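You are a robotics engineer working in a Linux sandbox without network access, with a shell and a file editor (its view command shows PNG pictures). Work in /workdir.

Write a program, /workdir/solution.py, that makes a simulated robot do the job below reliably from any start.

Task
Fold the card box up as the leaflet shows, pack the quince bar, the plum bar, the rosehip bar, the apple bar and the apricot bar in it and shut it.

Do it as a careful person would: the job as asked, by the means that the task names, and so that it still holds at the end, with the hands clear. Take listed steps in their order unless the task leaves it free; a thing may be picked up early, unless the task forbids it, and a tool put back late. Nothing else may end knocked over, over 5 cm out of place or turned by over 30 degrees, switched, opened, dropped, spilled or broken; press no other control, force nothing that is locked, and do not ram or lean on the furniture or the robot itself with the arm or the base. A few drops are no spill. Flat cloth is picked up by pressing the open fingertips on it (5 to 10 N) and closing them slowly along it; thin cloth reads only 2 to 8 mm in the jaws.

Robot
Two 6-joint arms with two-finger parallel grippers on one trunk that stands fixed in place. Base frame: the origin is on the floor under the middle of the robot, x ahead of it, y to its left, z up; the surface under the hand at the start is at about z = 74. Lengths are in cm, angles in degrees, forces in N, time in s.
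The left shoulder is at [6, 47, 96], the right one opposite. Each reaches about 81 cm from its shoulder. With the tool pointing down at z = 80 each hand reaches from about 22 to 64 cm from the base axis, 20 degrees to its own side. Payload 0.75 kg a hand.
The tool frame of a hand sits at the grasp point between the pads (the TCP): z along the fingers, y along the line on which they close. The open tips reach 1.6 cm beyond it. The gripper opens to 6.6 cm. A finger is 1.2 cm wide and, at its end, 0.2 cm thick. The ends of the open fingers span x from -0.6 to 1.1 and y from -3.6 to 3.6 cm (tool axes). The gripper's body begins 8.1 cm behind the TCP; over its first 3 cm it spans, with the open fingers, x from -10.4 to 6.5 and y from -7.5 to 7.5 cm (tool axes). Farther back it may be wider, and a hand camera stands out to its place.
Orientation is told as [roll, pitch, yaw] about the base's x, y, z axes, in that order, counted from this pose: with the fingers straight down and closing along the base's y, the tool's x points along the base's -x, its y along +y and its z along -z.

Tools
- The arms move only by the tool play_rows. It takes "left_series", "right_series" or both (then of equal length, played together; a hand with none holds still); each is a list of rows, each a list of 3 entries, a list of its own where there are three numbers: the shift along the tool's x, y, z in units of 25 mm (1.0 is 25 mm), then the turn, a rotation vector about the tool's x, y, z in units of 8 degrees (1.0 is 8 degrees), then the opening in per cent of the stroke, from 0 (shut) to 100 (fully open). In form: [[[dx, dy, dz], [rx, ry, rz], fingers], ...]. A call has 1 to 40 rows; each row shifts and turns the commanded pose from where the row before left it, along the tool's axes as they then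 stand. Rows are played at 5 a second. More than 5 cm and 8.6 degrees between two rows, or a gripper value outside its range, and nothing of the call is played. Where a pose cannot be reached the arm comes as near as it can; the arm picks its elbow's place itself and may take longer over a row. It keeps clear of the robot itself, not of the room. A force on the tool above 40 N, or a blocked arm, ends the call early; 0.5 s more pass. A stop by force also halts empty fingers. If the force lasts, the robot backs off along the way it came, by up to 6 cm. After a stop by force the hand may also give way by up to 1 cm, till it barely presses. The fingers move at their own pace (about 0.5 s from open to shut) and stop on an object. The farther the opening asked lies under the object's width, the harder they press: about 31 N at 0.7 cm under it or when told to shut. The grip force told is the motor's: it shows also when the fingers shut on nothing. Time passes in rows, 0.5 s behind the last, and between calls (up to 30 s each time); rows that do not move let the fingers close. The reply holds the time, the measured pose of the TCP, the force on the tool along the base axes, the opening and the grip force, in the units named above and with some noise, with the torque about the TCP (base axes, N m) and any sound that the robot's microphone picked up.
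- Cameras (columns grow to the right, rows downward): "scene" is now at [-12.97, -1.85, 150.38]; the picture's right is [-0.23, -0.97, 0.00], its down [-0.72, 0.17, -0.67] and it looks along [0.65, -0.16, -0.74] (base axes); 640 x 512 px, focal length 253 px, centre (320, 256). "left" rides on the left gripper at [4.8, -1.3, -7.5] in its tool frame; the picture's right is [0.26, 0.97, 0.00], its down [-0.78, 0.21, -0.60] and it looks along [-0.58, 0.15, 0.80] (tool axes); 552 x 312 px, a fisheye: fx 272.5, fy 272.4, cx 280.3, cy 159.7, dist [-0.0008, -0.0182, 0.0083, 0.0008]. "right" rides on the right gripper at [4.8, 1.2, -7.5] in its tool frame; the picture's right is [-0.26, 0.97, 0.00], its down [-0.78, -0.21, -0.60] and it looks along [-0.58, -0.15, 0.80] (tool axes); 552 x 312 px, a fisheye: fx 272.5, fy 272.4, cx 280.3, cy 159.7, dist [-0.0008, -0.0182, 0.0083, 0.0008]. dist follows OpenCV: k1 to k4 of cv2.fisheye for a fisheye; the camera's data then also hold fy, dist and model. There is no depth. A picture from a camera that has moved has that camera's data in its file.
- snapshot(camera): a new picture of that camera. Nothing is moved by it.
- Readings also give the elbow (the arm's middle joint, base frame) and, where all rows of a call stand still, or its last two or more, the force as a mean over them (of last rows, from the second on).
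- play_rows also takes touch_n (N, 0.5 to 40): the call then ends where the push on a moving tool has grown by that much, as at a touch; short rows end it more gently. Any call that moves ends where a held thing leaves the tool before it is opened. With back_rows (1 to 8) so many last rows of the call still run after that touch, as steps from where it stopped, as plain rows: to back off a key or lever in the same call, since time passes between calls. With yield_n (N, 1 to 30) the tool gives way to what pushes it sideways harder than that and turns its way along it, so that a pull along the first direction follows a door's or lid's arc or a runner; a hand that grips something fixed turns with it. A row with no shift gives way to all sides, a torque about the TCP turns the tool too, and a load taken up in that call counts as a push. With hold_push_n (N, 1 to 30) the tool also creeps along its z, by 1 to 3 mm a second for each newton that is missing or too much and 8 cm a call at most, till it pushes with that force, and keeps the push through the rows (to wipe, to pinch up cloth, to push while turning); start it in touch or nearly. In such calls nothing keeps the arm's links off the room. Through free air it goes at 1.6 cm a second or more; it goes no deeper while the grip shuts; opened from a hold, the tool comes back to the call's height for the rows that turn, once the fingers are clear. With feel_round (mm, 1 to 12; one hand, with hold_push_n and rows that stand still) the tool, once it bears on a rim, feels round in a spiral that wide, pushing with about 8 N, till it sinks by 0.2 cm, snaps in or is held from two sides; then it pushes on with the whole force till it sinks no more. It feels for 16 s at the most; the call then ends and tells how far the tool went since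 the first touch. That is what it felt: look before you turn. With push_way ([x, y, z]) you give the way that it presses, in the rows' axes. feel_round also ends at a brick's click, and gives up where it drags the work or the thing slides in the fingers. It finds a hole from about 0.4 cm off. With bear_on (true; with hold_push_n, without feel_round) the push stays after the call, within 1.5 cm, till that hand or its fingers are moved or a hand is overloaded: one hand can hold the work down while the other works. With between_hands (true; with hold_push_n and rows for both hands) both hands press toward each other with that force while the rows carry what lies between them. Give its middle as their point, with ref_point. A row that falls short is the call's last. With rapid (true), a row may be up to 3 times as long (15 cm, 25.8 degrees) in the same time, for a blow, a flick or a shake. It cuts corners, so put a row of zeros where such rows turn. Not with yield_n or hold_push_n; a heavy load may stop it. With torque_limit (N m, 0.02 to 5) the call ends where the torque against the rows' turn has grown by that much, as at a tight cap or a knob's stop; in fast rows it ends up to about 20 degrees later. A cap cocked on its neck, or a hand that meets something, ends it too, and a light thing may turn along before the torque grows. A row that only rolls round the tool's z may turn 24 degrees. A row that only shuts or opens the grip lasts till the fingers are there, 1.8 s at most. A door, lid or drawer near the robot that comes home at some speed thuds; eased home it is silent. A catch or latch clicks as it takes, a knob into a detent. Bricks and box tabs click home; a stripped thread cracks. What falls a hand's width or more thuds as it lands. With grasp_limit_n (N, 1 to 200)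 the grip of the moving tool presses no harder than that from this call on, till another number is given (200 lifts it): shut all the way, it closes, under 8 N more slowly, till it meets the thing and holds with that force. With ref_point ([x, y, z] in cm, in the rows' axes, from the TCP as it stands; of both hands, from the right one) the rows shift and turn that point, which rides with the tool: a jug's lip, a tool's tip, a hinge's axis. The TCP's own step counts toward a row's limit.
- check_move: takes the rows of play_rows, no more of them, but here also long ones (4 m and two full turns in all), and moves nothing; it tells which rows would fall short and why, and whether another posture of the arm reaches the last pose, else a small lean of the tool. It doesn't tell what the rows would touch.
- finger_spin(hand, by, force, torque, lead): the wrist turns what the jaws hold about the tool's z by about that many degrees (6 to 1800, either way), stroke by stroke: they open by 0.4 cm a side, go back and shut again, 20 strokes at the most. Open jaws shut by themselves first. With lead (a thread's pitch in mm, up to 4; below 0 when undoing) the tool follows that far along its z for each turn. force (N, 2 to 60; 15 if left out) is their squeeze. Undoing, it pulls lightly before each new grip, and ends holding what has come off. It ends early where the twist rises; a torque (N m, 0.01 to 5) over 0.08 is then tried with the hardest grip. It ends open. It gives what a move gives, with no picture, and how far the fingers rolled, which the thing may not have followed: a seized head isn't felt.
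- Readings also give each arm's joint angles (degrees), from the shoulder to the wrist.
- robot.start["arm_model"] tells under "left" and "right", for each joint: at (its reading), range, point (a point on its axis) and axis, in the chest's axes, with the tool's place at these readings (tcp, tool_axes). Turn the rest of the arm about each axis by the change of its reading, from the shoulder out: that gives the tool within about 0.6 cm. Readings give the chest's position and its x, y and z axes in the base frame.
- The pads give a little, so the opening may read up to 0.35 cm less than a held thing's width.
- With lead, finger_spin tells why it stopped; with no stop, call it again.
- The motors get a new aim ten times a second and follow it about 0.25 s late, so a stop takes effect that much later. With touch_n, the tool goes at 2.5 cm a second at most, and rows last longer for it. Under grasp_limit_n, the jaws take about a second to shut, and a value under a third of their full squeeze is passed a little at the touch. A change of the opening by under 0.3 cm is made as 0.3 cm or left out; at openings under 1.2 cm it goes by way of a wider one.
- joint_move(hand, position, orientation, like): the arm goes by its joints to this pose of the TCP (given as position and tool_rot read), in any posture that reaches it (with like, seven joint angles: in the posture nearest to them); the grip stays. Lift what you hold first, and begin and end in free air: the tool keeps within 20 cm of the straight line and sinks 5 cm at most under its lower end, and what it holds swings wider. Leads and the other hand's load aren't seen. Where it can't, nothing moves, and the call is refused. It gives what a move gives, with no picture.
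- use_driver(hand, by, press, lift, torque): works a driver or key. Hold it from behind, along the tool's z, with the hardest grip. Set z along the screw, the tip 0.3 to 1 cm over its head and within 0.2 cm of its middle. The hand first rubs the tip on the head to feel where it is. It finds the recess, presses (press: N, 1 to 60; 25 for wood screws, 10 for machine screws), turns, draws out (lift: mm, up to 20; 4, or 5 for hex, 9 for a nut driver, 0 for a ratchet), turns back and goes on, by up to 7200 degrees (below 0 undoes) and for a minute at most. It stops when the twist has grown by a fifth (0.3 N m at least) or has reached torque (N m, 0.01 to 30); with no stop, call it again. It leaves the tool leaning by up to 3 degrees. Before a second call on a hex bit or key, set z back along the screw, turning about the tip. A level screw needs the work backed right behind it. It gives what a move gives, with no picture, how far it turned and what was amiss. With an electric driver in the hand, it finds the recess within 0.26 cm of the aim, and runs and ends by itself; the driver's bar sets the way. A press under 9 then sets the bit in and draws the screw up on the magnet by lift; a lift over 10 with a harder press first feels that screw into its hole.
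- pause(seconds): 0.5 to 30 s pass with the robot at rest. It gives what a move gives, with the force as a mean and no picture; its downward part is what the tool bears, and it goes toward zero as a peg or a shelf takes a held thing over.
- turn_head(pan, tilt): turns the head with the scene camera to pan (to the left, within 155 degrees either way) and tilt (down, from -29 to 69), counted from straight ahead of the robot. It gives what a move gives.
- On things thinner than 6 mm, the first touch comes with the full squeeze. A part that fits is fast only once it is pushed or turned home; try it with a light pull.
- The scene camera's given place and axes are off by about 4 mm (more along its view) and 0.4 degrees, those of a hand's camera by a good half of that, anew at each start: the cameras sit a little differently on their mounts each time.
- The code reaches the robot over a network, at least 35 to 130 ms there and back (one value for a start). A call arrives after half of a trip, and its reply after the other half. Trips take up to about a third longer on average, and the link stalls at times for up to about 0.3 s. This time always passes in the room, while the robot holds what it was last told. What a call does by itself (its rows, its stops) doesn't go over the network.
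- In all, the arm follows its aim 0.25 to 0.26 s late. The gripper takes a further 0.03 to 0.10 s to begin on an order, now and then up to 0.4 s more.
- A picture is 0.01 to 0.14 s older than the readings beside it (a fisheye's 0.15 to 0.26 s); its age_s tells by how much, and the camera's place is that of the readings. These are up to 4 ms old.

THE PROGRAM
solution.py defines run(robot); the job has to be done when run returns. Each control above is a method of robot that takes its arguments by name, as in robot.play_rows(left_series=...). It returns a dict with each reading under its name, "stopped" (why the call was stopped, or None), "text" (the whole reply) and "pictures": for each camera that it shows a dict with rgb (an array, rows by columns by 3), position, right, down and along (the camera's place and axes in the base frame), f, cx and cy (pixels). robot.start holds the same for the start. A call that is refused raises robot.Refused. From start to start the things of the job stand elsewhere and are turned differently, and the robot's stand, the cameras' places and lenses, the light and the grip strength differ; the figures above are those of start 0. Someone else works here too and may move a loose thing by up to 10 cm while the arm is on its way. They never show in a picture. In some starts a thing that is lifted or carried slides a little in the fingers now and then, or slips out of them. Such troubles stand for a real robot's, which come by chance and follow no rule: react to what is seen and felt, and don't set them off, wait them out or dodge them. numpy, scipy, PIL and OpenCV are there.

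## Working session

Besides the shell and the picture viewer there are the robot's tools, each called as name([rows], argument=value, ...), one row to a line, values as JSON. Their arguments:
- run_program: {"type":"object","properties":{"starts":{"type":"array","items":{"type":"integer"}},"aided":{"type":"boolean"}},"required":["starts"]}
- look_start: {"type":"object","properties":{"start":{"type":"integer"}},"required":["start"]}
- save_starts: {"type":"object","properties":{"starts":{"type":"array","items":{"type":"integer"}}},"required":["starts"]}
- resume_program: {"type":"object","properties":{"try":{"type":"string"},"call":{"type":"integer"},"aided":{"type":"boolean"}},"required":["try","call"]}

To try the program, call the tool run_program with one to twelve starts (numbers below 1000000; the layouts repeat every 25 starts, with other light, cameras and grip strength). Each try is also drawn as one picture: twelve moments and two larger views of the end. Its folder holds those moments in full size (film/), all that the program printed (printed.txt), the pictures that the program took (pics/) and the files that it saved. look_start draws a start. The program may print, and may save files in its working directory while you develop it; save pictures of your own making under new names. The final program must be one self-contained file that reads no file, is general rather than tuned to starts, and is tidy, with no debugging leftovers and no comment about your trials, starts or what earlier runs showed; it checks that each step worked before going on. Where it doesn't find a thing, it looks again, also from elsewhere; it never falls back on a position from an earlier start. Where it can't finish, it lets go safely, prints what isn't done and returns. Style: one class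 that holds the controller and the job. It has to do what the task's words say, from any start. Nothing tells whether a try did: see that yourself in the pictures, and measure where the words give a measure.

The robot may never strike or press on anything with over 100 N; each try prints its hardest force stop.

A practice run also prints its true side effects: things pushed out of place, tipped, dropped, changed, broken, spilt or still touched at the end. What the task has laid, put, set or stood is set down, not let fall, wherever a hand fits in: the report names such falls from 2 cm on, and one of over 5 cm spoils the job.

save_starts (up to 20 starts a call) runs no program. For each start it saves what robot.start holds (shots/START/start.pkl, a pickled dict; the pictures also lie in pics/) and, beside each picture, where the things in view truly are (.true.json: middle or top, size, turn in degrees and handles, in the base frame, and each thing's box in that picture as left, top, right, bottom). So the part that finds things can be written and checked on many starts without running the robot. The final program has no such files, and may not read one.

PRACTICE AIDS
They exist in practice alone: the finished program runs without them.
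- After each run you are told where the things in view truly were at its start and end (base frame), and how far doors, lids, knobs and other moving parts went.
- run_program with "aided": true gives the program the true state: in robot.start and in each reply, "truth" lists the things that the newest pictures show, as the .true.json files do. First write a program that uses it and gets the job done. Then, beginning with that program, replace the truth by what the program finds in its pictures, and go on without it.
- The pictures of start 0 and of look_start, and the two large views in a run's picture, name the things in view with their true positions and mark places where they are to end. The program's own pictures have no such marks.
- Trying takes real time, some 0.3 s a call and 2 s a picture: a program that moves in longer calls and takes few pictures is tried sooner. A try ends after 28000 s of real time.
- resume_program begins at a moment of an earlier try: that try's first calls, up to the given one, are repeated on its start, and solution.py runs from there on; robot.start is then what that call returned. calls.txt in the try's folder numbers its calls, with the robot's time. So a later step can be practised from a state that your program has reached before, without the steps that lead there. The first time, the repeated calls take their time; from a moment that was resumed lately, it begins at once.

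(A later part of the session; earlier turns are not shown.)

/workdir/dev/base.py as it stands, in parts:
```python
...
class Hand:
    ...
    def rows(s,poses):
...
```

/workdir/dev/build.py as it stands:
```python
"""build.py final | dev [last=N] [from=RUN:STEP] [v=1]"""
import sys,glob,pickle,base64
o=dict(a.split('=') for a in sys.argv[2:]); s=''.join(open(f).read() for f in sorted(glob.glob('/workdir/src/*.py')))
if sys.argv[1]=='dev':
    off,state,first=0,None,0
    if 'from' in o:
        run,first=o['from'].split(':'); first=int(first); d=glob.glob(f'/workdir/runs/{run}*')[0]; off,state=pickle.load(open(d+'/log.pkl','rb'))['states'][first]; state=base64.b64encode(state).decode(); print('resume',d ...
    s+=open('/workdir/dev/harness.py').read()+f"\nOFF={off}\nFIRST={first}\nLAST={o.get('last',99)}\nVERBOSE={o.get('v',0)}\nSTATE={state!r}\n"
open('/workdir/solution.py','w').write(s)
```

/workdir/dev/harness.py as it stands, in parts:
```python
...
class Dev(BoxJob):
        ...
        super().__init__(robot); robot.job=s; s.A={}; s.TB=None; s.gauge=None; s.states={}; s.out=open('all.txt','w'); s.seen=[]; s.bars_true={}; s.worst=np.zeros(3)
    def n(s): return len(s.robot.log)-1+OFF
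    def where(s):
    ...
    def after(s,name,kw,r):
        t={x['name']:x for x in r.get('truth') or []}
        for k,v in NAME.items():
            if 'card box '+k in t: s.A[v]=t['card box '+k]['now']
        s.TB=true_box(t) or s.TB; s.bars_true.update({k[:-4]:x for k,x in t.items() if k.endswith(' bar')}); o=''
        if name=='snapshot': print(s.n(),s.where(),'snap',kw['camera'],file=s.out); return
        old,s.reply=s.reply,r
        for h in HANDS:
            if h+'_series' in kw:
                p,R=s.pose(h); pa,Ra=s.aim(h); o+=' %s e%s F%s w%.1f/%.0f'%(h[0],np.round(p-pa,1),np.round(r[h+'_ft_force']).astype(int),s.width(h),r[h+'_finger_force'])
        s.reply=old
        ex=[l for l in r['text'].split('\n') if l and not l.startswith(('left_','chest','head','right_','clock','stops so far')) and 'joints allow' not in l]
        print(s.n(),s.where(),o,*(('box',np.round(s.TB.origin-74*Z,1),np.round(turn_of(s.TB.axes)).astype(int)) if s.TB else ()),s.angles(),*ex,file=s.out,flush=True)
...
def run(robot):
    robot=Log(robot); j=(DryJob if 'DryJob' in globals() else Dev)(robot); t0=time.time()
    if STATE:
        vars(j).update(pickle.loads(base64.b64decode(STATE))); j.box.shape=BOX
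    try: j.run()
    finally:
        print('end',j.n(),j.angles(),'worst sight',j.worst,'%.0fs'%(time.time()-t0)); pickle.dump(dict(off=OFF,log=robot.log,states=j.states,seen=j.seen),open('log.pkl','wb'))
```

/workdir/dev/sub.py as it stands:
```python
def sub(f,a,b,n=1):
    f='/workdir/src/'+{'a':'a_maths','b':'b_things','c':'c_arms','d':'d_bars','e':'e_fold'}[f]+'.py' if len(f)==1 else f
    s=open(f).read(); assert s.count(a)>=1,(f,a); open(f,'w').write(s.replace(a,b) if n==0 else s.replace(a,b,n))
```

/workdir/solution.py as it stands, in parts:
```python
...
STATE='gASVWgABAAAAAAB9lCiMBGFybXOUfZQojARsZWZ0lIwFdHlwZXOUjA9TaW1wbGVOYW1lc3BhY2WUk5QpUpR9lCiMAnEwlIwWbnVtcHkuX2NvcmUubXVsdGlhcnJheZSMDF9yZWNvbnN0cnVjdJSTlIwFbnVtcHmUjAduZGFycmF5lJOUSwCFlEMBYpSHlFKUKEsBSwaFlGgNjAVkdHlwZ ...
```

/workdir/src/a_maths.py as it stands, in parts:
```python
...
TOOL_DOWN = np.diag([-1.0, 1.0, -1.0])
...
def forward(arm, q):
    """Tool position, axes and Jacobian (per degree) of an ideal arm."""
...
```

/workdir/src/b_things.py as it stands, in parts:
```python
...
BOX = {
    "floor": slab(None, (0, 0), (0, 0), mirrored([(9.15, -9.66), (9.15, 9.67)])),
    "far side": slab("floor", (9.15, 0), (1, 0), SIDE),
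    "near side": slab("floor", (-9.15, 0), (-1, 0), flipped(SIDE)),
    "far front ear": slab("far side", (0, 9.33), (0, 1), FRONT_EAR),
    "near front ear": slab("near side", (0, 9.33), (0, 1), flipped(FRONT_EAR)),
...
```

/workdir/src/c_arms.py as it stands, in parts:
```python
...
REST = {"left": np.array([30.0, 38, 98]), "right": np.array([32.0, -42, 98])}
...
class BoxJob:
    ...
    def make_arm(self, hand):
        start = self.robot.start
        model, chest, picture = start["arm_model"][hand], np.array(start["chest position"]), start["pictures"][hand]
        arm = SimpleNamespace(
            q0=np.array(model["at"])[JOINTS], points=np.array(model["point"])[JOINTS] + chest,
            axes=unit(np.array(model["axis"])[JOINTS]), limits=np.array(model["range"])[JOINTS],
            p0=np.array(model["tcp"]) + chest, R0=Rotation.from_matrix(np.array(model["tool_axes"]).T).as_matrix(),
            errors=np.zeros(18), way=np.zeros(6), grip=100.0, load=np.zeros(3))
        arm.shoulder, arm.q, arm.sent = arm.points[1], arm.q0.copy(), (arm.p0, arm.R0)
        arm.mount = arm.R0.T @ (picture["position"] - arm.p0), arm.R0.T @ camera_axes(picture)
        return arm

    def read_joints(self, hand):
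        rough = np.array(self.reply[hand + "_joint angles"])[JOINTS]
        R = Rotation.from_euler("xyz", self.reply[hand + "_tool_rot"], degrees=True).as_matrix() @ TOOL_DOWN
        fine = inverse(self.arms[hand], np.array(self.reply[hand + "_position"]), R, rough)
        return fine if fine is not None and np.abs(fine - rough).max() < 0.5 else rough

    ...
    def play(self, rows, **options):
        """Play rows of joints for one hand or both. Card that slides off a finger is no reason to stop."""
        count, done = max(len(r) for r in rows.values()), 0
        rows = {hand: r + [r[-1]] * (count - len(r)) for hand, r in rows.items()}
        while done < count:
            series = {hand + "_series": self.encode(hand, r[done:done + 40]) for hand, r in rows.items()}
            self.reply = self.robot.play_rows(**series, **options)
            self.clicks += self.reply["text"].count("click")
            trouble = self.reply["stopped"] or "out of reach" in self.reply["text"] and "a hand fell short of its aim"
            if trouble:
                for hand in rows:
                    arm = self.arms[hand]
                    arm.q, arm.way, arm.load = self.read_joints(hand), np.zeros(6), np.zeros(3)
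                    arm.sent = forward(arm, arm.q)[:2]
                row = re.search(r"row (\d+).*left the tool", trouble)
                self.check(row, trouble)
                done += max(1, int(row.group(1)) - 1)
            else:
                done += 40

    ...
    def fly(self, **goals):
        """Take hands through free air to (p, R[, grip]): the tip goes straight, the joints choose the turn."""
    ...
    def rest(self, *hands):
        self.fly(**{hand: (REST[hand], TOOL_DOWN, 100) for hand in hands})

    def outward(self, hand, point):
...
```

```bash
cd /workdir; python3 - <<'E'
exec(open('dev/sub.py').read())
sub('dev/harness.py','''    def n(s):''','''    def make_arm(s,h): return None if STATE else super().make_arm(h)
    def n(s):''')
E
python3 dev/build.py dev v=1 from=060:8
```

```text
resume 060_start13 236
```

resume_program(try="060_start13", call=236, aided=true)

```text
start 13: the program ran to its end; ended at 659 s after 85 calls; force stops 0; side effects: lt box front is still touched; lt box inner is still touched; picture: runs/062_start13/film.png
truly, at the start (base frame, cm): card box middle [39.9, -11.9, 74.1], turned -167.0 degrees; quince bar middle [30.2, 12.1, 74.9], turned -94.0 degrees; card box inside top [40.0, -12.0, 74.3], turned -167.0 degrees; plum bar middle [52.4, 24.4, 74.9], turned -158.0 degrees; rosehip bar middle [45.9, 14.6, 74.9], turned -54.0 degrees; apple bar middle [32.7, 23.3, 74.9], turned -172.0 degrees; apricot bar middle [59.1, -1.7, 74.9], turned -130.0 degrees; card box right front ear middle [26.3, -2.9, 74.1], turned to 0.0 degrees (shut 90.0, open 0.0); card box front wall middle [37.2, -0.5, 74.1], turned to -0.0 degrees (shut 90.0, open 0.0); card box wall top middle [36.7, 1.9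, 74.1], turned to 0.0 degrees (shut 90.0, open 0.0); card box right side middle [29.0, -14.5, 74.1], turned to 0.0 degrees (shut 90.0, open 0.0); card box inner wall middle [36.1, 4.1, 74.1], turned to 0.0 degrees (shut 90.0, open 0.0); card box left front ear middle [48.1, 2.3, 74.1], turned to 0.0 degrees (shut 90.0, open 0.0); card box right back ear middle [31.7, -25.8, 74.1], turned to 0.0 degrees (shut 90.0, open 0.0); card box left side middle [50.8, -9.3, 74.1], turned to 0.0 degrees (shut 90.0, open 0.0); card box back wall middle [42.6, -23.3, 74.1], turned to -0.0 degrees (shut 90.0, open 0.0)
truly, at the end (base frame, cm): card box middle [38.4, -3.0, 77.5], turned 163.0 degrees; card box inside top [38.3, -3.1, 77.7], turned 163.0 degrees; plum bar middle [52.4, 24.4, 74.9], turned -158.0 degrees; rosehip bar middle [38.9, 17.8, 74.9], turned -180.0 degrees; apple bar middle [32.9, 22.8, 74.9], turned -167.0 degrees; card box inner wall middle [40.3, 5.8, 79.7], turned to 100.2 degrees (shut 90.0, open 0.0); card box front wall middle [40.5, 6.5, 79.5], turned to 89.5 degrees (shut 90.0, open 0.0); card box wall top middle [39.7, 6.3, 81.5], turned to 80.4 degrees (shut 90.0, open 0.0); card box left lid wing middle [41.0, -28.1, 80.6], turned to 1.4 degrees (shut 90.0, open 0.0); card box right front ear middle [34.4, 8.0, 77.4], turned to 89.5 degrees (shut 90.0, open 0.0); card box left front ear middle [46.4, 4.3, 81.8], turned to 89.5 degrees (shut 90.0, open 0.0); card box lid middle [31.8, -25.0, 77.2], turned to -0.4 degrees (shut 90.0, open 0.0); card box right side middle [29.4, -0.3, 76.5], turned to 88.6 degrees (shut 90.0, open 0.0); card box left side middle [46.0, -5.3, 82.5], turned to 88.6 degrees (shut 90.0, open 0.0); card box left back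 ear middle [41.2, -13.7, 81.7], turned to 88.1 degrees (shut 90.0, open 0.0); card box lid flap middle [28.6, -34.2, 78.3], turned to 68.0 degrees (shut 90.0, open 0.0)
truly, parts that move: card box right front ear turns from 90 (shut) to 0 (open) degrees: 0 at the start, 0 to 101.5 on the way, 89.5 at the end; card box front wall turns from 90 (shut) to 0 (open) degrees: -0 at the start, -0 to 91.1 on the way, 89.5 at the end; card box wall top turns from 90 (shut) to 0 (open) degrees: 0 at the start, 0 to 98.1 on the way, 80.4 at the end; card box right side turns from 90 (shut) to 0 (open) degrees: 0 at the start, 0 to 90.3 on the way, 88.6 at the end; card box inner wall turns from 90 (shut) to 0 (open) degrees: 0 at the start, 0 to 109.5 on the way, 100.2 at the end; card box left front ear turns from 90 (shut) to 0 (open) degrees: 0 at the start, 0 to 99.6 on the way, 89.5 at the end; card box right back ear turns from 90 (shut) to 0 (open) degrees: 0 at the start, 0 to 88.2 on the way, 88.1 at the end; card box left side turns from 90 (shut) to 0 (open) degrees: 0 at the start, 0 to 90.8 on the way, 88.6 at the end
8 lock the front wall 262 R=88 L=88 RF=90 LF=90 RB=88 LB=88 F=89 T=80 I=99
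9 fold the near wing 282 R=89 L=89 RF=90 LF=90 RB=88 LB=88 F=90 T=80 I=100 RW=67
10 fold the flap 301 R=89 L=89 RF=90 LF=90 RB=88 LB=88 F=90 T=80 I=100 RW=66 Fl=75
11 crease the flap 313 R=89 L=89 RF=90 LF=90 RB=88 LB=88 F=90 T=80 I=100 RW=66 Fl=68
321 check:1312<pinch_upright:944 CHECK the right hand did not get hold of the far wing
Stopped, as the right hand did not get hold of the far wing. Not done: fold the far wing, raise the lid, pack the bars, shut the box
end 321 R=89 L=89 RF=90 LF=90 RB=88 LB=88 F=90 T=80 I=100 RW=66 Fl=68 worst sight [0.14 1.06 0.63] 196s
```

```bash
cd /workdir; cat > dev/lg.sh <<'E'
#!/bin/bash
# lg.sh RUN FROMSTEP [TOSTEP] [drop-regex of angles]
f=$(ls -d /workdir/runs/$1*|head -1)/all.txt
awk -v a="== $2 " -v b="== ${3:-99} " 'index($0,a)==1{p=1} index($0,b)==1{p=0} p' $f | grep -v " snap " | sed -E -e 's/<<lambda>:[0-9]*//; s/box \[/[/; s/<[a-z_]*:[0-9]*//' -e "s/ (${4:-XX})=-?[0-9]+//g" -e 's/  */ /g; s/\[ /[/g' | cut -c1-190
E
chmod +x dev/lg.sh; dev/lg.sh 062 8 9 'R|L|RF|LF|RB|LB' | tail -12; dev/lg.sh 062 9 99 'R|L|RF|LF|RB|LB|F|T|I'; grep -n "def clamp" -A24 dev/ops*.py | cut -c1-240;  grep -n "def twist" -A30 dev/ops5.py | cut -c1-240
```

```text
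251 fold_front_wall:1079 l e[0. -0.3 0.5] F[2 -3 12] w2.7/4 [36.1 -7.6 0. ] [0 0 -4] F=89 T=98 I=34
252 fold_front_wall:1079 l e[0. -0.4 0.5] F[8 -11 2] w1.7/33 [36.1 -7.6 0. ] [0 0 -4] F=88 T=97 I=60
253 fold_front_wall:1080 l e[0. -0.4 0.5] F[4 -6 0] w2.7/1 [36.1 -7.6 0. ] [0 0 -4] F=88 T=95 I=49
254 fold_front_wall:1081 l e[0.3 0.1 0.1] F[-7 10 0] w2.5/4 [36.1 -7.6 0. ] [0 0 -4] F=88 T=97 I=56 stopped in row 3 (left hand): the held thing left the tool; the commanded pose is now the 
255 fold_front_wall:1081 l e[0.3 0.1 0. ] F[12 -14 -2] w2.5/3 [36.1 -7.6 0. ] [0 0 -4] F=88 T=97 I=56
256 fold_front_wall:1082 l e[-0.1 -0.3 0.1] F[8 -4 -2] w1.5/25 [35.7 -8.5 0. ] [0 0 -3] F=88 T=77 I=91
257 fold_front_wall:1084 l e[-0.5 -0.8 0. ] F[13 -16 -6] w1.0/33 [35.4 -8.6 0.4] [-2 0 -3] F=90 T=71 I=110
258 fold_front_wall:1084 l e[-1. -1.3 0.5] F[-9 15 3] w0.8/30 [34.7 -9.2 0.2] [1 0 -5] F=90 T=80 I=100 heard: click, click
259 fold_front_wall:1088 l e[-0.2 -0.5 0.4] F[-8 10 2] w3.3/0 [34.7 -9.2 0. ] [0 0 -5] F=89 T=80 I=99
260 fold_front_wall:1089 l e[-0.4 -0.3 -0.2] F[0 1 -6] w3.3/0 [34.7 -9.2 0. ] [0 0 -5] F=89 T=80 I=99
261 fold_front_wall:1090 r e[0.5 1.1 2.8] F[-1 0 -6] w6.6/0 [34.7 -9.2 0. ] [0 0 -5] F=89 T=80 I=99
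262 rest:610 l e[-0.5 0.1 -0.2] F[7 -3 3] w6.6/0 r e[-0.1 0.4 0.9] F[-1 1 -6] w6.6/0 [34.7 -9.2 0. ] [0 0 -5] F=89 T=80 I=99
== 9 fold the near wing
 seen off [0.06 -0.1 0.33]
264 take_front_wall:909 l e[-0.1 0. 0.2] F[-7 13 1] w3.6/0 [34.7 -9.2 0. ] [0 0 -5]
265 take_front_wall:910 l e[-0.1 -0. 0.1] F[1 -1 3] w3.6/0 [34.7 -9.2 0. ] [0 0 -5]
266 take_front_wall:911 l e[-0.1 -0. 0. ] F[0 0 5] w0.8/33 [34.7 -9.2 0.1] [0 0 -5]
267 place:922 l e[0.1 -0. 0.1] F[1 -3 4] w0.8/33 [35.2 -3.7 0.2] [-1 0 10]
 seen off [0.14 -0.19 -0.08]
269 pinch_upright:935 l e[0.1 -0.1 0.1] F[-9 10 2] w0.8/34 [36.1 -3.6 4.3] [-2 19 10]
 tipped: expected off [0.06 -0.13 -0.15 0.15 0.62 -0.03] seen off [0.34 -0.19 -0.33 0.17 -0.74 -0.1 ] 293
271 pinch_upright:940 r e[0.5 0.8 1.4] F[1 2 3] w5.0/0 [36.1 -3.7 4.3] [-2 19 10]
272 pinch_upright:941 r e[0.8 1.4 1.8] F[-5 -6 4] w5.0/0 [36.1 -3.7 4.3] [-2 19 10]
273 pinch_upright:942 r e[0.6 1.4 1.7] F[-6 -6 1] w1.5/0 [36.8 -3.4 4.3] [-3 19 12]
274 pinch_upright:943 r e[0.8 1.4 1.8] F[-6 -5 1] w0.3/33 [36.9 -3.4 4.3] [-3 20 12] Lid=-2 RW=24
275 pinch_upright:946 l e[0.6 0.2 0.3] F[2 0 7] w0.8/33 r e[0.8 1.5 1.8] F[-8 -7 3] w0.2/32 [36. -3.4 0.5] [-2 2 12] Lid=-2 RW=85
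276 fold_lid_part:1109 r e[1. 1.6 1.8] F[-9 -6 1] w0.2/33 [35.8 -3.5 0.4] [-1 1 11] Lid=-2 RW=115
277 fold_lid_part:1111 [35.8 -3.5 0.4] [-2 1 11] Lid=-2 RW=116
278 fold_lid_part:1112 r e[0.5 1.5 1.6] F[5 5 -6] w0.2/33 [35.9 -3.5 0.2] [0 0 12] RW=74
279 fold_lid_part:1113 r e[0.5 1.6 1.6] F[0 0 1] w2.0/0 [35.8 -3.5 0.1] [-1 0 12] RW=67
280 fold_lid_part:1114 r e[0.7 1.3 1.9] F[0 -2 -7] w2.0/0 [35.7 -3.5 0.1] [0 0 11] RW=67
281 rest:610 r e[-0.2 0.2 0.9] F[-2 0 -6] w6.5/0 [35.7 -3.5 0.1] [0 0 11] RW=67
 seen off [0.06 -0.13 0.28]
== 10 fold the flap
283 place:922 l e[0.1 0. 0.1] F[2 -2 5] w0.8/33 [34.8 -3.7 0.1] [0 0 10] RW=67
 seen off [0.13 -0.14 0.27]
285 pinch_upright:935 l e[0.1 -0. 0. ] F[5 -10 -5] w0.8/33 [34.7 -3.6 1.7] [-10 -1 10] RW=67
 tipped: expected off [0.2 -0.13 0.01 -0.33 -0.08 0.52] seen off [0.34 -0.05 -0.64 0.32 -0.63 -0.03] 244
287 pinch_upright:940 r e[0.2 0.9 0.7] F[-8 4 2] w5.0/0 [34.7 -3.5 1.7] [-10 -1 9] RW=67
288 pinch_upright:941 r e[0.4 1.5 1.1] F[2 -1 4] w5.0/0 [34.7 -3.5 1.7] [-10 -1 9] RW=67
289 pinch_upright:942 r e[0.6 1. 1.2] F[10 -3 -6] w1.3/1 [34.8 -3.4 1.7] [-10 -1 10] RW=67 Fl=5
290 pinch_upright:943 r e[0.5 1.2 1.3] F[8 -2 1] w0.4/6 [34.7 -3.3 1.6] [-9 -1 9] RW=67 Fl=23
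291 pinch_upright:946 l e[0.4 0.5 0. ] F[-6 15 4] w0.8/33 r e[1.1 0.6 1.4] F[-7 -9 4] w0.4/5 [35.1 -3.3 0.1] [0 0 10] Lid=5 RW=67 Fl=74
292 fold_lid_part:1106 r e[1.1 0.8 1.4] F[-5 -6 3] w1.7/2 [35.1 -3.3 0. ] [0 0 10] Lid=5 RW=67 Fl=65
293 fold_lid_part:1107 r e[0.9 0.9 1.4] F[-1 -5 -6] w1.7/2 [35.1 -3.3 0. ] [0 0 10] Lid=5 RW=67 Fl=65
294 fold_lid_part:1108 r e[1. 0.8 1.5] F[5 -2 0] w0.2/33 [35.1 -3.3 0. ] [0 0 10] Lid=6 RW=67 Fl=78
295 fold_lid_part:1109 r e[1.3 -0. 1.6] F[-6 -14 6] w0.2/33 [35.1 -3.2 0. ] [0 0 10] Lid=6 RW=67 Fl=128
296 fold_lid_part:1111 [35.1 -3.2 0. ] [0 0 10] Lid=6 RW=67 Fl=129
297 fold_lid_part:1112 r e[0.6 0.8 1.2] F[10 0 0] w0.2/33 [35. -3.3 0. ] [0 0 9] Lid=5 RW=67 Fl=76
298 fold_lid_part:1113 r e[0.5 1. 1.2] F[6 0 -5] w2.0/1 [34.9 -3.6 0.1] [0 0 9] RW=67 Fl=79
299 fold_lid_part:1114 r e[0.5 1. 1.4] F[-2 0 -6] w2.0/0 [34.8 -3.8 0.1] [0 0 9] RW=66 Fl=75
300 rest:610 r e[-0.1 0.4 0.6] F[7 2 1] w6.6/0 [34.8 -3.8 0.1] [0 0 9] RW=66 Fl=75
 seen off [0.05 -0.17 -0.04]
== 11 crease the flap
302 place:922 l e[-0. 0.1 -0. ] F[-3 6 6] w0.8/33 [34.8 -3.4 0. ] [0 0 10] RW=66 Fl=75
 seen off [0.06 -0.17 -0.01]
304 flatten_flap:1127 r e[0.6 1.2 1.6] F[-7 -5 0] w6.6/0 [34.9 -3.4 0. ] [0 0 10] RW=66 Fl=75
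305 flatten_flap:1128 r e[-0.1 1.5 0.5] F[3 0 4] w6.6/0 [34.9 -3.4 0. ] [0 0 11] RW=66 Fl=81
306 flatten_flap:1130 r e[-0.1 1.6 0.3] F[-8 -11 3] w5.1/2 [34.9 -3.4 0. ] [0 0 11] RW=66 Fl=122
307 flatten_flap:1130 r e[-0.4 2.9 0.4] F[-8 -7 2] w3.7/0 [34.9 -3.4 0. ] [0 0 11] RW=66 Fl=87
308 flatten_flap:1130 r e[-0.6 2.6 0.3] F[8 6 -6] w2.8/0 [34.9 -3.4 0. ] [0 0 11] RW=66 Fl=77
309 flatten_flap:1130 r e[-0.4 2.4 0.5] F[9 5 -6] w2.2/0 [34.9 -3.4 0. ] [0 0 11] RW=66 Fl=77
310 flatten_flap:1131 [34.9 -3.4 0. ] [0 0 11] RW=66 Fl=77
311 flatten_flap:1132 r e[0.6 1.2 1.4] F[-2 0 -6] w6.4/0 [34.9 -3.4 0. ] [0 0 10] RW=66 Fl=68
312 rest:610 r e[-0.1 0.5 0.7] F[8 2 2] w6.4/0 [34.9 -3.4 0. ] [0 0 10] RW=66 Fl=68
 seen off [0.04 -0.56 -0.63]
== 12 fold the far wing
314 place:922 l e[-0.1 0.2 0. ] F[-8 10 4] w0.8/33 [39.2 -3.1 0.1] [0 0 -16] RW=66 Fl=68
 seen off [0.03 -1.06 -0.03]
316 pinch_upright:935 l e[-0.1 0.1 -0.2] F[6 -10 -6] w0.8/33 [38.5 -3.1 3.3] [-3 -19 -16] RW=66 Fl=68
 tipped: expected off [0.18 -0.94 0.14 -0.31 -0.96 0.37] seen off [-0.15 -1.3 0.52 -2.48 1.77 -0.56] 187
318 pinch_upright:940 r e[0.5 0.4 1.5] F[-16 -2 0] w5.0/0 [38.5 -3. 3.4] [-2 -19 -17] RW=66 Fl=68
319 pinch_upright:941 r e[0.6 1.1 1.5] F[14 3 -5] w5.0/0 [38.5 -3. 3.4] [-2 -19 -17] RW=66 Fl=68
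320 pinch_upright:942 r e[0.6 1.1 1.6] F[13 2 -5] w1.5/0 [38.4 -3. 3.4] [-2 -19 -17] RW=66 Fl=68
321 pinch_upright:943 r e[0.6 1.1 1.6] F[13 1 -5] w0.0/26 [38.4 -3. 3.4] [-2 -19 -17] RW=66 Fl=68
 CHECK the right hand did not get hold of the far wing
dev/ops5.py:33:def clamp(j,H,d0,flip,A=4.1,N=14,path=((15,6.4),(22,5.0),(25,3.7),(20,2.8),(10,2.2)),hold_s=6,beta=0):
dev/ops5.py-34-    h='right'; O,B=flat(j); D=B@[*d0,0]; H=O+B@[*H,.15]
dev/ops5.py-35-    def at(tau,w,dz=0,N=0):
dev/ops5.py-36-        R=pinch_pose(H,D,90+tau,1,beta,flip)[1]; return H-D*A+Z*(.15+dz)-R@fingertip(flip,w),R,w/.066,-N*(Z+D*.15*(w<6))
dev/ops5.py-37-    p,R,g,_=at(*path[0],6); j.fly(right=(p,R,g)); j.move(1.,right=[at(*path[0],1),at(*path[0]),at(*path[0],0,N)]); j.st('anchor',h)
dev/ops5.py-38-    for a,b in zip(path,path[1:]):
dev/ops5.py-39-        j.move(.3,2,right=[at(*b,0,N)]); j.st('w%.1f'%b[1],h)
dev/ops5.py-40-    wait(j,hold_s); j.st('held')
dev/ops5.py-41-    j.move(.6,right=[at(*path[1],0,N),at(*path[0],0,N),at(*path[0],5)]); j.snap('scene'); j.st('free',h)
dev/ops5.py-42-def lid_tip(O,B,g,l,r,off=0):
dev/ops5.py-43-    F=frames(O,B,{'back wall':g,'lid':l})['lid']; return F[0]@[0,-13.74-r,-off]+F[1]
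dev/ops5.py-44-def lid_up(j):
dev/ops5.py-45-    h='right'; O,B=flat(j); pl,Rl=j.aim('left'); piv=O+B@[0,9.82,0]; D=turn(B@X*-10); v=B@Y
dev/ops5.py-46-    def at(P,e):
dev/ops5.py-47-        R=tool_axes(v*cos(e)-Z*sin(e),Z); return P-R@fingertip(-1,6.6),R,100
dev/ops5.py-48-    clear(j,h,6); j.fly(right=at(O+B@[0,-38,12],25)); j.move(left=[(piv+D@(pl-piv),D@Rl)],right=[at(O+B@[0,-37,3.5],25)]); j.move(right=[at(O+B@[0,-28.5,3.5],25)]); j.st('under',h)
dev/ops5.py-49-    j.move(1.,left=[(pl,Rl)],right=[at(lid_tip(O,B,18,5,14.8,.3),25)]); j.st('lowered',h)
dev/ops5.py-50-    for a,b in((18,50),(50,90)):
dev/ops5.py-51-        j.move(right=[at(lid_tip(O,B,g,10,np.interp(g,(18,90),(14.8,16)),.3),np.interp(g,(30,90),(25,45))) for g in np.linspace(a,b,9)[1:]]); j.snap('scene'); j.st('up%d'%b,h)
dev/ops5.py-52-    j.move(right=[at(lid_tip(O,B,90,25,16,.3),45)]); wait(j,6)
dev/ops5.py-53-    j.move(right=[at(lid_tip(O,B,g,l,16,.3),e) for g,l,e in((80,20,40),(65,15,33),(48,10,25))]); p,R=j.aim(h); j.move(right=[(p-R[:,2]*7-Z,R),(p-R[:,2]*9+6*Z,R)])
dev/ops5.py-54-def lid_shut(j):
dev/ops5.py-55-    h='right'; O,B=flat(j); v=B@Y
dev/ops5.py-56-    def at(l,g=90,r=15,off=.3):
dev/ops5.py-57-        e=np.interp(l,(10,80),(45,70)); R=tool_axes(v*cos(e)-Z*sin(e),Z); w=np.interp(l,(10,40),(6.6,6.6)); return lid_tip(O,B,g,l,r,off)-R@fingertip(-1,w),R
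```

```bash
cd /workdir; python3 - <<'E'
exec(open('dev/sub.py').read())
sub('c','''                for hand in rows:
                    arm = self.arms[hand]
                    arm.q, arm.way, arm.load = self.read_joints(hand), np.zeros(6), np.zeros(3)
                    arm.sent = forward(arm, arm.q)[:2]
''','''                for hand, arm in self.arms.items():  # a stop resets the commands of both arms
                    rows.setdefault(hand, [(arm.q, arm.grip, arm.load)] * count)
                    arm.q, arm.way, arm.load = self.read_joints(hand), np.zeros(6), np.zeros(3)
                    arm.sent, arm.adrift = forward(arm, arm.q)[:2], True
''')
sub('c','''grip=100.0, load=np.zeros(3))''','''grip=100.0, load=np.zeros(3), adrift=False)''')
sub('c','''        self.fly(**{hand: (REST[hand], TOOL_DOWN, 100) for hand in hands})
''','''        """Take hands out of the way; an arm whose command is no longer known exactly is given it anew."""
        self.fly(**{hand: (REST[hand], TOOL_DOWN, 100) for hand in hands})
        for hand in hands:
            arm = self.arms[hand]
            if arm.adrift:
                p, R = arm.sent
                angles = Rotation.from_matrix(R @ TOOL_DOWN).as_euler("xyz", degrees=True)
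                self.reply = self.robot.joint_move(hand=hand, position=list(p), orientation=list(angles))
                arm.adrift = False
''')
sub('dev/harness.py',"j.box.shape=BOX","j.box.shape=BOX; [vars(a).setdefault('adrift',False) for a in j.arms.values()]")
sub('dev/harness.py',"if h+'_series' in kw:","if h+'_series' in kw or kw.get('hand')==h:")
E
python3 dev/build.py dev v=1 from=060:8
```

```text
resume 060_start13 236
```

resume_program(try="060_start13", call=236, aided=true)

```text
start 13: the program ran to its end; ended at 846 s after 183 calls; force stops 0; side effects: lt box front is still touched; lt box inner is still touched; picture: runs/063_start13/film.png
truly, at the start (base frame, cm): card box middle [39.9, -11.9, 74.1], turned -167.0 degrees; quince bar middle [30.2, 12.1, 74.9], turned -94.0 degrees; card box inside top [40.0, -12.0, 74.3], turned -167.0 degrees; plum bar middle [52.4, 24.4, 74.9], turned -158.0 degrees; rosehip bar middle [45.9, 14.6, 74.9], turned -54.0 degrees; apple bar middle [32.7, 23.3, 74.9], turned -172.0 degrees; apricot bar middle [59.1, -1.7, 74.9], turned -130.0 degrees; card box right front ear middle [26.3, -2.9, 74.1], turned to 0.0 degrees (shut 90.0, open 0.0); card box front wall middle [37.2, -0.5, 74.1], turned to -0.0 degrees (shut 90.0, open 0.0); card box wall top middle [36.7, 1.9, 74.1], turned to 0.0 degrees (shut 90.0, open 0.0); card box right side middle [29.0, -14.5, 74.1], turned to 0.0 degrees (shut 90.0, open 0.0); card box inner wall middle [36.1, 4.1, 74.1], turned to 0.0 degrees (shut 90.0, open 0.0); card box left front ear middle [48.1, 2.3, 74.1], turned to 0.0 degrees (shut 90.0, open 0.0); card box right back ear middle [31.7, -25.8, 74.1], turned to 0.0 degrees (shut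 90.0, open 0.0); card box left side middle [50.8, -9.3, 74.1], turned to 0.0 degrees (shut 90.0, open 0.0); card box back wall middle [42.6, -23.3, 74.1], turned to -0.0 degrees (shut 90.0, open 0.0)
truly, at the end (base frame, cm): card box middle [33.9, -6.7, 74.1], turned 169.0 degrees; quince bar middle [39.4, -5.1, 77.0], turned 169.0 degrees; card box inside top [33.8, -6.9, 74.3], turned 169.0 degrees; plum bar middle [29.9, -1.8, 75.2], turned 168.0 degrees; rosehip bar middle [28.2, -10.3, 75.2], turned 170.0 degrees; apple bar middle [39.6, -6.4, 75.2], turned 0.0 degrees; apricot bar middle [33.4, -7.5, 75.2], turned -8.0 degrees; card box inner wall middle [35.5, 2.2, 76.4], turned to 100.6 degrees (shut 90.0, open 0.0); card box left side middle [42.9, -8.4, 76.2], turned to 88.4 degrees (shut 90.0, open 0.0); card box right side middle [24.8, -5.0, 76.2], turned to 88.4 degrees (shut 90.0, open 0.0); card box left lid wing middle [39.6, -26.4, 84.6], turned to 69.5 degrees (shut 90.0, open 0.0); card box lid flap middle [29.4, -30.3, 90.9], turned to 101.9 degrees (shut 90.0, open 0.0); card box lid middle [30.3, -25.5, 83.4], turned to 7.5 degrees (shut 90.0, open 0.0); card box left back ear middle [38.9, -17.2, 76.3], turned to 88.8 degrees (shut 90.0, open 0.0); card box back wall middle [31.8, -17.8, 75.5], turned to 39.2 degrees (shut 90.0, open 0.0); card box right lid wing middle [21.4, -22.9, 84.6], turned to 68.3 degrees (shut 90.0, open 0.0)
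truly, parts that move: card box right front ear turns from 90 (shut) to 0 (open) degrees: 0 at the start, 0 to 100.6 on the way, 89.5 at the end; card box front wall turns from 90 (shut) to 0 (open) degrees: -0 at the start, -0 to 91.1 on the way, 89.6 at the end; card box wall top turns from 90 (shut) to 0 (open) degrees: 0 at the start, 0 to 98 on the way, 80 at the end; card box right side turns from 90 (shut) to 0 (open) degrees: 0 at the start, 0 to 90.1 on the way, 88.4 at the end; card box inner wall turns from 90 (shut) to 0 (open) degrees: 0 at the start, 0 to 110.3 on the way, 100.6 at the end; card box left front ear turns from 90 (shut) to 0 (open) degrees: 0 at the start, 0 to 98.9 on the way, 89.5 at the end; card box right back ear turns from 90 (shut) to 0 (open) degrees: 0 at the start, 0 to 90 on the way, 89.8 at the end; card box left side turns from 90 (shut) to 0 (open) degrees: 0 at the start, 0 to 90.5 on the way, 88.4 at the end
8 lock the front wall 263 R=89 L=89 RF=90 LF=90 RB=88 LB=88 F=89 T=80 I=99
9 fold the near wing 283 R=89 L=89 RF=90 LF=90 RB=88 LB=88 F=90 T=80 I=100 RW=68
10 fold the flap 302 R=89 L=89 RF=90 LF=90 RB=88 LB=88 F=90 T=80 I=100 RW=68 Fl=79
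11 crease the flap 314 R=89 L=89 RF=90 LF=90 RB=88 LB=88 F=90 T=80 I=100 RW=68 Fl=102
12 fold the far wing 330 R=89 L=89 RF=90 LF=90 RB=88 LB=88 F=90 T=80 I=100 RW=68 LW=70 Fl=102
13 raise the lid 345 R=89 L=89 RF=90 LF=90 RB=90 LB=89 F=89 T=80 I=99 B=40 Lid=8 RW=68 LW=70 Fl=102
14 pack the bars 412 R=88 L=88 RF=90 LF=90 RB=90 LB=89 F=89 T=80 I=99 B=39 Lid=8 RW=68 LW=70 Fl=102
419 check:1320<trace:539 CHECK the right hand cannot reach [ 38.4 -32.9  86.7]
Stopped, as the right hand cannot reach [ 38.4 -32.9  86.7]. Not done: shut the box
end 419 R=88 L=88 RF=90 LF=90 RB=90 LB=89 F=90 T=80 I=101 B=39 Lid=8 RW=68 LW=70 Fl=102 worst sight [0.2  0.23 0.41] 396s
```

```bash
cd /workdir; dev/lg.sh 063 8 9 'R|L|RF|LF|RB|LB' | tail -11; dev/lg.sh 063 12 14 'R|L|RF|LF|RB|LB|F|T|I|RW|Fl' ; dev/lg.sh 063 14 99 'R|L|RF|LF|RB|LB|F|T|I|RW|Fl|LW|B|Lid' | sed 's/\] \[[-0-9. ]*\]$/]/' | grep -v "rest:\|seen off" | cut -c1-90; cat dev/ops6.py | cut -c1-250 | grep -A32 "def tuck"
```

```text
253 fold_front_wall:1088 l e[-0. -0.6 0.4] F[6 -9 -1] w2.7/1 [36.1 -7.7 0. ] [0 0 -4] F=88 T=95 I=48
254 fold_front_wall:1089 l e[0.3 -0. 0.1] F[-10 17 8] w2.5/4 [36.1 -7.7 0. ] [0 0 -4] F=89 T=97 I=55
255 fold_front_wall:1090 l e[0.3 0.1 0.1] F[-12 27 8] w2.0/30 [36.1 -7.7 0. ] [0 0 -4] F=91 T=88 I=70
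256 fold_front_wall:1092 l e[0.3 -0.1 0.2] F[11 -6 2] w1.2/28 [36.1 -7.7 0. ] [0 0 -4] F=89 T=72 I=100
257 fold_front_wall:1092 l e[0.3 -0. 0.2] F[-11 25 7] w1.0/22 [36.1 -7.7 0. ] [0 0 -4] F=91 T=68 I=108
258 fold_front_wall:1092 l e[0.3 -0.1 -0. ] F[13 -10 0] w1.0/33 [36.1 -7.7 0. ] [0 0 -4] F=90 T=69 I=110
259 fold_front_wall:1092 l e[0.4 0.1 0. ] F[-10 23 5] w0.8/30 [36.1 -7.7 0. ] [0 0 -4] F=91 T=80 I=100 heard: click, click
260 fold_front_wall:1096 l e[-0.5 -0.8 0.1] F[-9 12 2] w3.3/0 [36.1 -7.7 0. ] [0 0 -4] F=89 T=80 I=99
261 fold_front_wall:1097 l e[-0.6 -0.6 -0.5] F[-2 1 -5] w3.3/0 [36.1 -7.7 0. ] [0 0 -4] F=89 T=80 I=99
262 fold_front_wall:1098 r e[-0.3 0.4 0.1] F[-2 0 -5] w6.6/0 [35.6 -8.4 0. ] [0 0 -3] F=89 T=80 I=99
263 rest:611 l e[-0.3 -0.3 -0. ] F[7 -4 2] w6.6/0 r e[-0.1 -0. 0. ] F[0 1 -6] w6.6/0 [35.6 -8.4 0. ] [0 0 -3] F=89 T=80 I=99
== 12 fold the far wing
315 place:930 l e[-0.1 -0.2 -0.2] F[-9 10 4] w0.8/33 [39.1 -3.8 0.1] [0 1 -17]
 seen off [0.1 -0.06 -0.01]
317 pinch_upright:943 l e[-0.1 -0.2 -0.5] F[6 -10 -6] w0.8/33 [38.4 -3.5 3.1] [-2 -19 -17]
 tipped: expected off [0.33 -0.11 0.28 -0.41 -1.26 0.55] seen off [0.18 -0.05 -0.69 -0.83 -0.55 -0.02] 273
319 pinch_upright:948 r e[0. 0.1 -0.1] F[-14 -2 0] w5.0/0 [38.4 -3.5 3.2] [-2 -19 -17]
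320 pinch_upright:949 r e[-0.1 0.2 -0.3] F[12 2 -6] w5.0/0 [38.4 -3.5 3.2] [-2 -19 -17]
321 pinch_upright:950 r e[0. 0.1 -0.3] F[14 1 -6] w1.5/0 [38.3 -3.5 3.2] [-2 -18 -18]
322 pinch_upright:951 r e[-0.1 0.1 -0.1] F[10 0 0] w0.7/20 [38.2 -3.4 3.1] [-1 -16 -18] LW=19
323 pinch_upright:954 l e[0.2 -0.1 0. ] F[-10 12 4] w0.8/33 r e[-0.1 0.3 0.6] F[5 2 7] w0.2/33 [39.3 -3.7 0.2] [0 1 -18] LW=89
324 fold_lid_part:1117 r e[0.2 0.6 0.7] F[-4 -2 16] w0.2/33 [39.6 -3.6 0.2] [0 1 -17] LW=120
325 fold_lid_part:1119 [39.6 -3.6 0.2] [0 1 -17] LW=121
326 fold_lid_part:1120 r e[0.9 0.4 0.8] F[-5 -1 10] w0.2/33 [39.7 -3.7 0.2] [0 1 -16] LW=77
327 fold_lid_part:1121 r e[0.6 0.3 0.2] F[-1 -1 3] w2.0/0 [39.7 -3.7 0.2] [0 1 -16] LW=70
328 fold_lid_part:1122 r e[0.1 0.2 -0.1] F[-1 0 -6] w2.0/0 [39.7 -3.7 0.2] [0 1 -17] LW=70
329 rest:611 r e[-0.1 -0. -0.2] F[8 2 2] w6.6/0 [39.6 -3.7 0.2] [0 1 -17] LW=70
 seen off [0.2 -0.02 -0.1 ]
== 13 raise the lid
331 place:930 l e[0. -0.2 -0. ] F[2 -2 3] w0.8/33 [33. -0.3 0.2] [0 1 -5] LW=70
 seen off [0.19 -0.06 -0.01]
333 raise_lid:1160 r e[-0. 0.3 -0.1] F[2 -1 4] w6.6/0 [33. -0.2 0.1] [0 0 -5] LW=70
334 raise_lid:1161 l e[-0.1 -0.2 -0.1] F[5 -10 -6] w0.8/33 r e[0.3 0.4 0. ] F[-6 1 6] w6.6/0 [33. -0.1 1.6] [-9 1 -5] LW=70
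335 raise_lid:1162 r e[0.3 0.4 0.2] F[-4 -1 -8] w6.6/0 [33. -0.1 1.6] [-9 1 -5] LW=70
336 raise_lid:1163 l e[0.3 -0.3 0.1] F[-5 9 4] w0.8/33 r e[-0. 0.3 0.1] F[6 -1 -10] w6.6/0 [33.4 -0.5 0.5] [-1 0 -5] Lid=10 LW=70
337 raise_lid:1164 r e[0.2 -0.2 0.1] F[-7 -10 0] w6.6/0 [33.4 -0.6 0.6] [-2 0 -5] Lid=22 LW=70
338 raise_lid:1166 [33.4 -0.6 0.6] [-2 0 -5] Lid=22 LW=70
339 raise_lid:1167 r e[-0.1 0.1 0.1] F[2 1 4] w6.6/0 [33.4 -0.6 0.3] [0 0 -5] Lid=9 LW=70
340 raise_lid:1169 r e[-0.1 -0.1 0.2] F[-1 2 -6] w6.6/0 [33.4 -0.6 0.3] [0 0 -5] B=42 Lid=9 LW=70
341 let_go:1219 l e[0.3 -0.5 0. ] F[0 0 0] w2.9/0 [33.4 -0.6 0. ] [0 0 -5] B=40 Lid=9 LW=70
342 let_go:1220 l e[-0.1 -0.4 -0.2] F[-1 0 -6] w2.9/0 [33.4 -0.6 0. ] [0 0 -5] B=40 Lid=8 LW=70
343 rest:611 l e[-0.3 -0.3 -0.1] F[6 -4 2] w6.6/0 [33.4 -0.6 0. ] [0 0 -5] B=40 Lid=8 LW=70
344 rest:611 r e[-0.1 0.1 -0.1] F[9 0 2] w6.6/0 [33.4 -0.6 0. ] [0 0 -5] B=40 Lid=8 LW=70
 seen off [0.09 -0.08 -0.1 ]
== 14 pack the bars
348 pick:760 l e[-0.1 -0.5 -0.1] F[-10 4 4] w6.6/0 [33.4 -0.6 0. ]
349 pick:761 [33.4 -0.6 0. ]
351 pick:770 l e[0.1 -0.6 -0. ] F[-8 5 4] w6.6/0 [33.4 -0.6 0. ]
352 pick:772 l e[0. -0.6 -0.1] F[-9 4 3] w4.2/4 [33.4 -0.6 0. ]
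353 set_down:781 l e[-0.1 -0.4 -0.3] F[4 -1 -7] w4.2/4 [33.4 -0.6 0. ]
354 set_down:782 l e[-0.2 -0.2 -0.2] F[-9 11 2] w4.2/4 [33.4 -0.6 0. ]
355 set_down:784 l e[-0.3 -0.1 -0.2] F[-5 6 8] w4.2/5 [33.4 -0.6 0. ]
356 set_down:785 l e[-0.3 -0.1 -0.4] F[-4 6 3] w5.0/1 [33.4 -0.6 0. ]
357 set_down:786 l e[-0.2 -0.3 -0.5] F[-1 1 -7] w5.0/0 [33.4 -0.6 0. ]
361 pick:760 l e[0.1 -0.3 -0. ] F[-7 5 3] w6.6/0 [33.4 -0.6 0. ]
362 pick:761 [33.4 -0.6 0. ]
364 pick:770 l e[0.3 -0.4 0.1] F[-7 4 4] w6.6/0 [33.4 -0.6 0. ]
365 pick:772 l e[0.3 -0.6 0. ] F[-6 3 4] w4.2/4 [33.4 -0.6 0. ]
366 set_down:781 l e[0.1 -0.4 -0.1] F[-1 1 -8] w4.2/4 [33.4 -0.6 0. ]
367 set_down:782 l e[-0.1 -0.2 -0.4] F[-6 12 2] w4.2/4 [33.4 -0.6 0. ]
368 set_down:784 l e[-0. -0.1 -0.2] F[-4 6 7] w4.2/5 [33.2 -0.5 0. ]
369 set_down:785 l e[0. 0. -0.5] F[-2 4 3] w5.1/0 [32.7 -0.3 0. ]
370 set_down:786 l e[-0. -0. -0.5] F[-1 1 -7] w5.0/0 [32.7 -0.3 0. ]
374 pick:760 l e[0.1 -0.4 -0. ] F[-8 9 2] w6.6/0 [32.7 -0.3 0. ]
375 pick:761 [32.7 -0.3 0. ]
377 pick:770 l e[0.1 -0.5 -0.1] F[-3 4 3] w6.6/0 [32.7 -0.3 0. ]
378 pick:772 l e[0.2 -0.4 -0.1] F[-1 0 4] w4.3/6 [32.7 -0.3 0. ]
379 set_down:781 l e[0.1 -0.5 -0.1] F[2 -2 -6] w4.3/6 [32.7 -0.3 0. ]
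380 set_down:782 l e[0. -0.1 -0.4] F[-10 13 3] w4.3/5 [31.2 -6.7 0. ]
381 set_down:784 l e[-0.1 -0.2 -0.2] F[-8 11 9] w4.4/5 [31.5 -6.7 0. ]
382 set_down:785 l e[-0.1 -0.2 -0.4] F[-8 11 5] w5.1/0 [31.9 -6.8 0. ]
383 set_down:786 l e[-0.1 -0.1 -0.7] F[0 0 -7] w5.2/0 [31.9 -6.8 0. ]
387 pick:760 l e[-0. -0.3 -0. ] F[-9 3 3] w6.5/0 [31.9 -6.8 0. ]
388 pick:761 [31.9 -6.8 0. ]
390 pick:770 l e[0. -0.6 0. ] F[-9 3 4] w6.5/0 [31.9 -6.8 0. ]
391 pick:772 l e[0.2 -0.6 0. ] F[-8 3 3] w4.1/5 [31.9 -6.8 0. ]
392 set_down:781 l e[-0.1 -0.5 -0.4] F[-1 1 -8] w4.1/5 [31.9 -6.8 0. ]
393 set_down:782 l e[-0.2 -0.2 -0.2] F[-6 11 2] w4.1/5 [31.9 -6.8 0. ]
394 set_down:784 l e[-0.1 -0.3 -0. ] F[-5 7 7] w4.1/5 [31.9 -6.8 0. ]
395 set_down:785 l e[0. -0.1 -0.3] F[-5 7 3] w5.0/0 [31.6 -6.5 0. ]
396 set_down:786 l e[0.1 -0.1 -0.4] F[0 2 -6] w5.0/0 [31.5 -6.5 0. ]
400 pick:760 l e[-0.1 -0.3 -0.1] F[-9 10 1] w6.6/0 [31.5 -6.5 0. ]
401 pick:761 [31.5 -6.5 0. ]
403 pick:770 l e[-0. -0.4 -0.2] F[-7 4 3] w6.6/0 [31.5 -6.5 0. ]
404 pick:772 l e[0.2 -0.4 -0.3] F[-3 2 2] w4.2/7 [31.5 -6.5 0. ]
405 set_down:781 l e[0. -0.4 -0.3] F[0 -1 -7] w4.2/6 [31.5 -6.5 0. ]
406 set_down:782 l e[0.1 -0.2 -0.3] F[-8 10 3] w4.2/6 [31.5 -6.5 0. ]
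407 set_down:784 l e[0.2 -0.6 1.3] F[-10 14 19] w4.2/7 [31.5 -6.5 0. ]
408 set_down:785 l e[0.4 -0.8 1.3] F[-10 14 15] w4.9/0 [31.6 -6.5 0. ]
409 set_down:786 l e[0. -0.2 -0.6] F[1 -2 -5] w5.0/0 [31.6 -6.5 0. ]
== 15 shut the box
414 take_front_wall:917 l e[0.2 -0.2 -0.2] F[-6 12 2] w3.6/0 [31.6 -6.5 0. ]
415 take_front_wall:918 l e[0.1 -0.1 -0.3] F[2 -2 3] w3.6/0 [31.6 -6.5 0. ]
416 take_front_wall:919 l e[0.1 -0. -0.4] F[1 -1 4] w0.8/32 [31.6 -6.7 0. ]
417 place:930 l e[-0. -0.1 -0.3] F[-3 4 4] w0.8/33 [33.8 -6.7 0.1]
419 shut_lid:1194 r e[-0. 0.4 -0.3] F[3 -1 4] w6.6/0 [33.9 -6.7 0. ]
 CHECK the right hand cannot reach [38.4 -32.9 86.7]
def tuck(j):
    O,B=flat(j); u,v=B@X,B@Y
    def right(tot,ub,l=14):
        P,n=lid_at(O,B,tot,ub,l,2.2); e=np.interp(tot,(70,125,180),(15,42,60)); y=u*cos(21)+n*sin(21); z=v*cos(e)-Z*sin(e); z=z-y*(z@y)
        R=tool_axes(z,-y); return P-R@fingertip(-1,6.6),R,100
    def left(tot,ub,l=14):
        P,n=lid_at(O,B,tot,-ub-.15,l,2.2); R=tool_axes(u*.57-v*.15-Z*.8,v); return P-R@fingertip(0,0),R,0
    p,R,_=right(40,11.5); j.fly(right=(p-R[:,2]*7+u*2,R,100)); j.move(right=[right(t,11.5) for t in np.linspace(40,119,15)]); j.snap('scene','right'); j.st('pushed','right')
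    j.go('left',grip=60); p,R=j.aim('left'); j.move(left=[(p+3.3*Z+v,R),(p+4*Z+7*v,R)]); j.snap('scene'); j.st('let go'); O,B=flat(j); u,v=B@X,B@Y
    p,R,_=left(119,14); j.fly(left=(p+v*9,R,0)); j.move(left=[left(119,14),left(119,11.3)],right=[right(119,11.3)]); j.snap('scene'); j.st('ready','left','right')
    for ub,N in((9.9,0),(9.7,2),(9.4,4),(9,6),(8.5,8)):
        j.move(.25,left=[(*left(119,ub),N*u)]*2,right=[(*right(119,ub),-N*u)]*2); j.snap('scene'); j.st('N%d'%N,'left','right')
        if not DRY and norm(j.O-O)>2.5: raise Failed('slid')
    j.snap('left','right')
    for a,b in((119,138),(138,156)):
        T=np.linspace(a,b,7)[1:]; j.move(left=[(*left(t,8.5),N*u) for t in T],right=[(*right(t,8.5),-N*u) for t in T]); j.snap('scene'); j.st('down%d'%b,'left','right')
    j.move(.4,left=[left(156,9),left(156,11.5)],right=[right(156,9),right(156,11.5)]); clear(j,'left',8); j.snap('scene'); j.st('let go','right')
    j.move(right=[right(t,11.5) for t in np.linspace(156,180,9)[1:]]); j.go('right',load=-5*Z); j.snap('scene'); j.st('pressed','right'); wait(j,8); clear(j,'right',12); j.snap('scene','right'); j.st('free')
    wait(j,20); j.snap('scene','right'); j.st('later')
```

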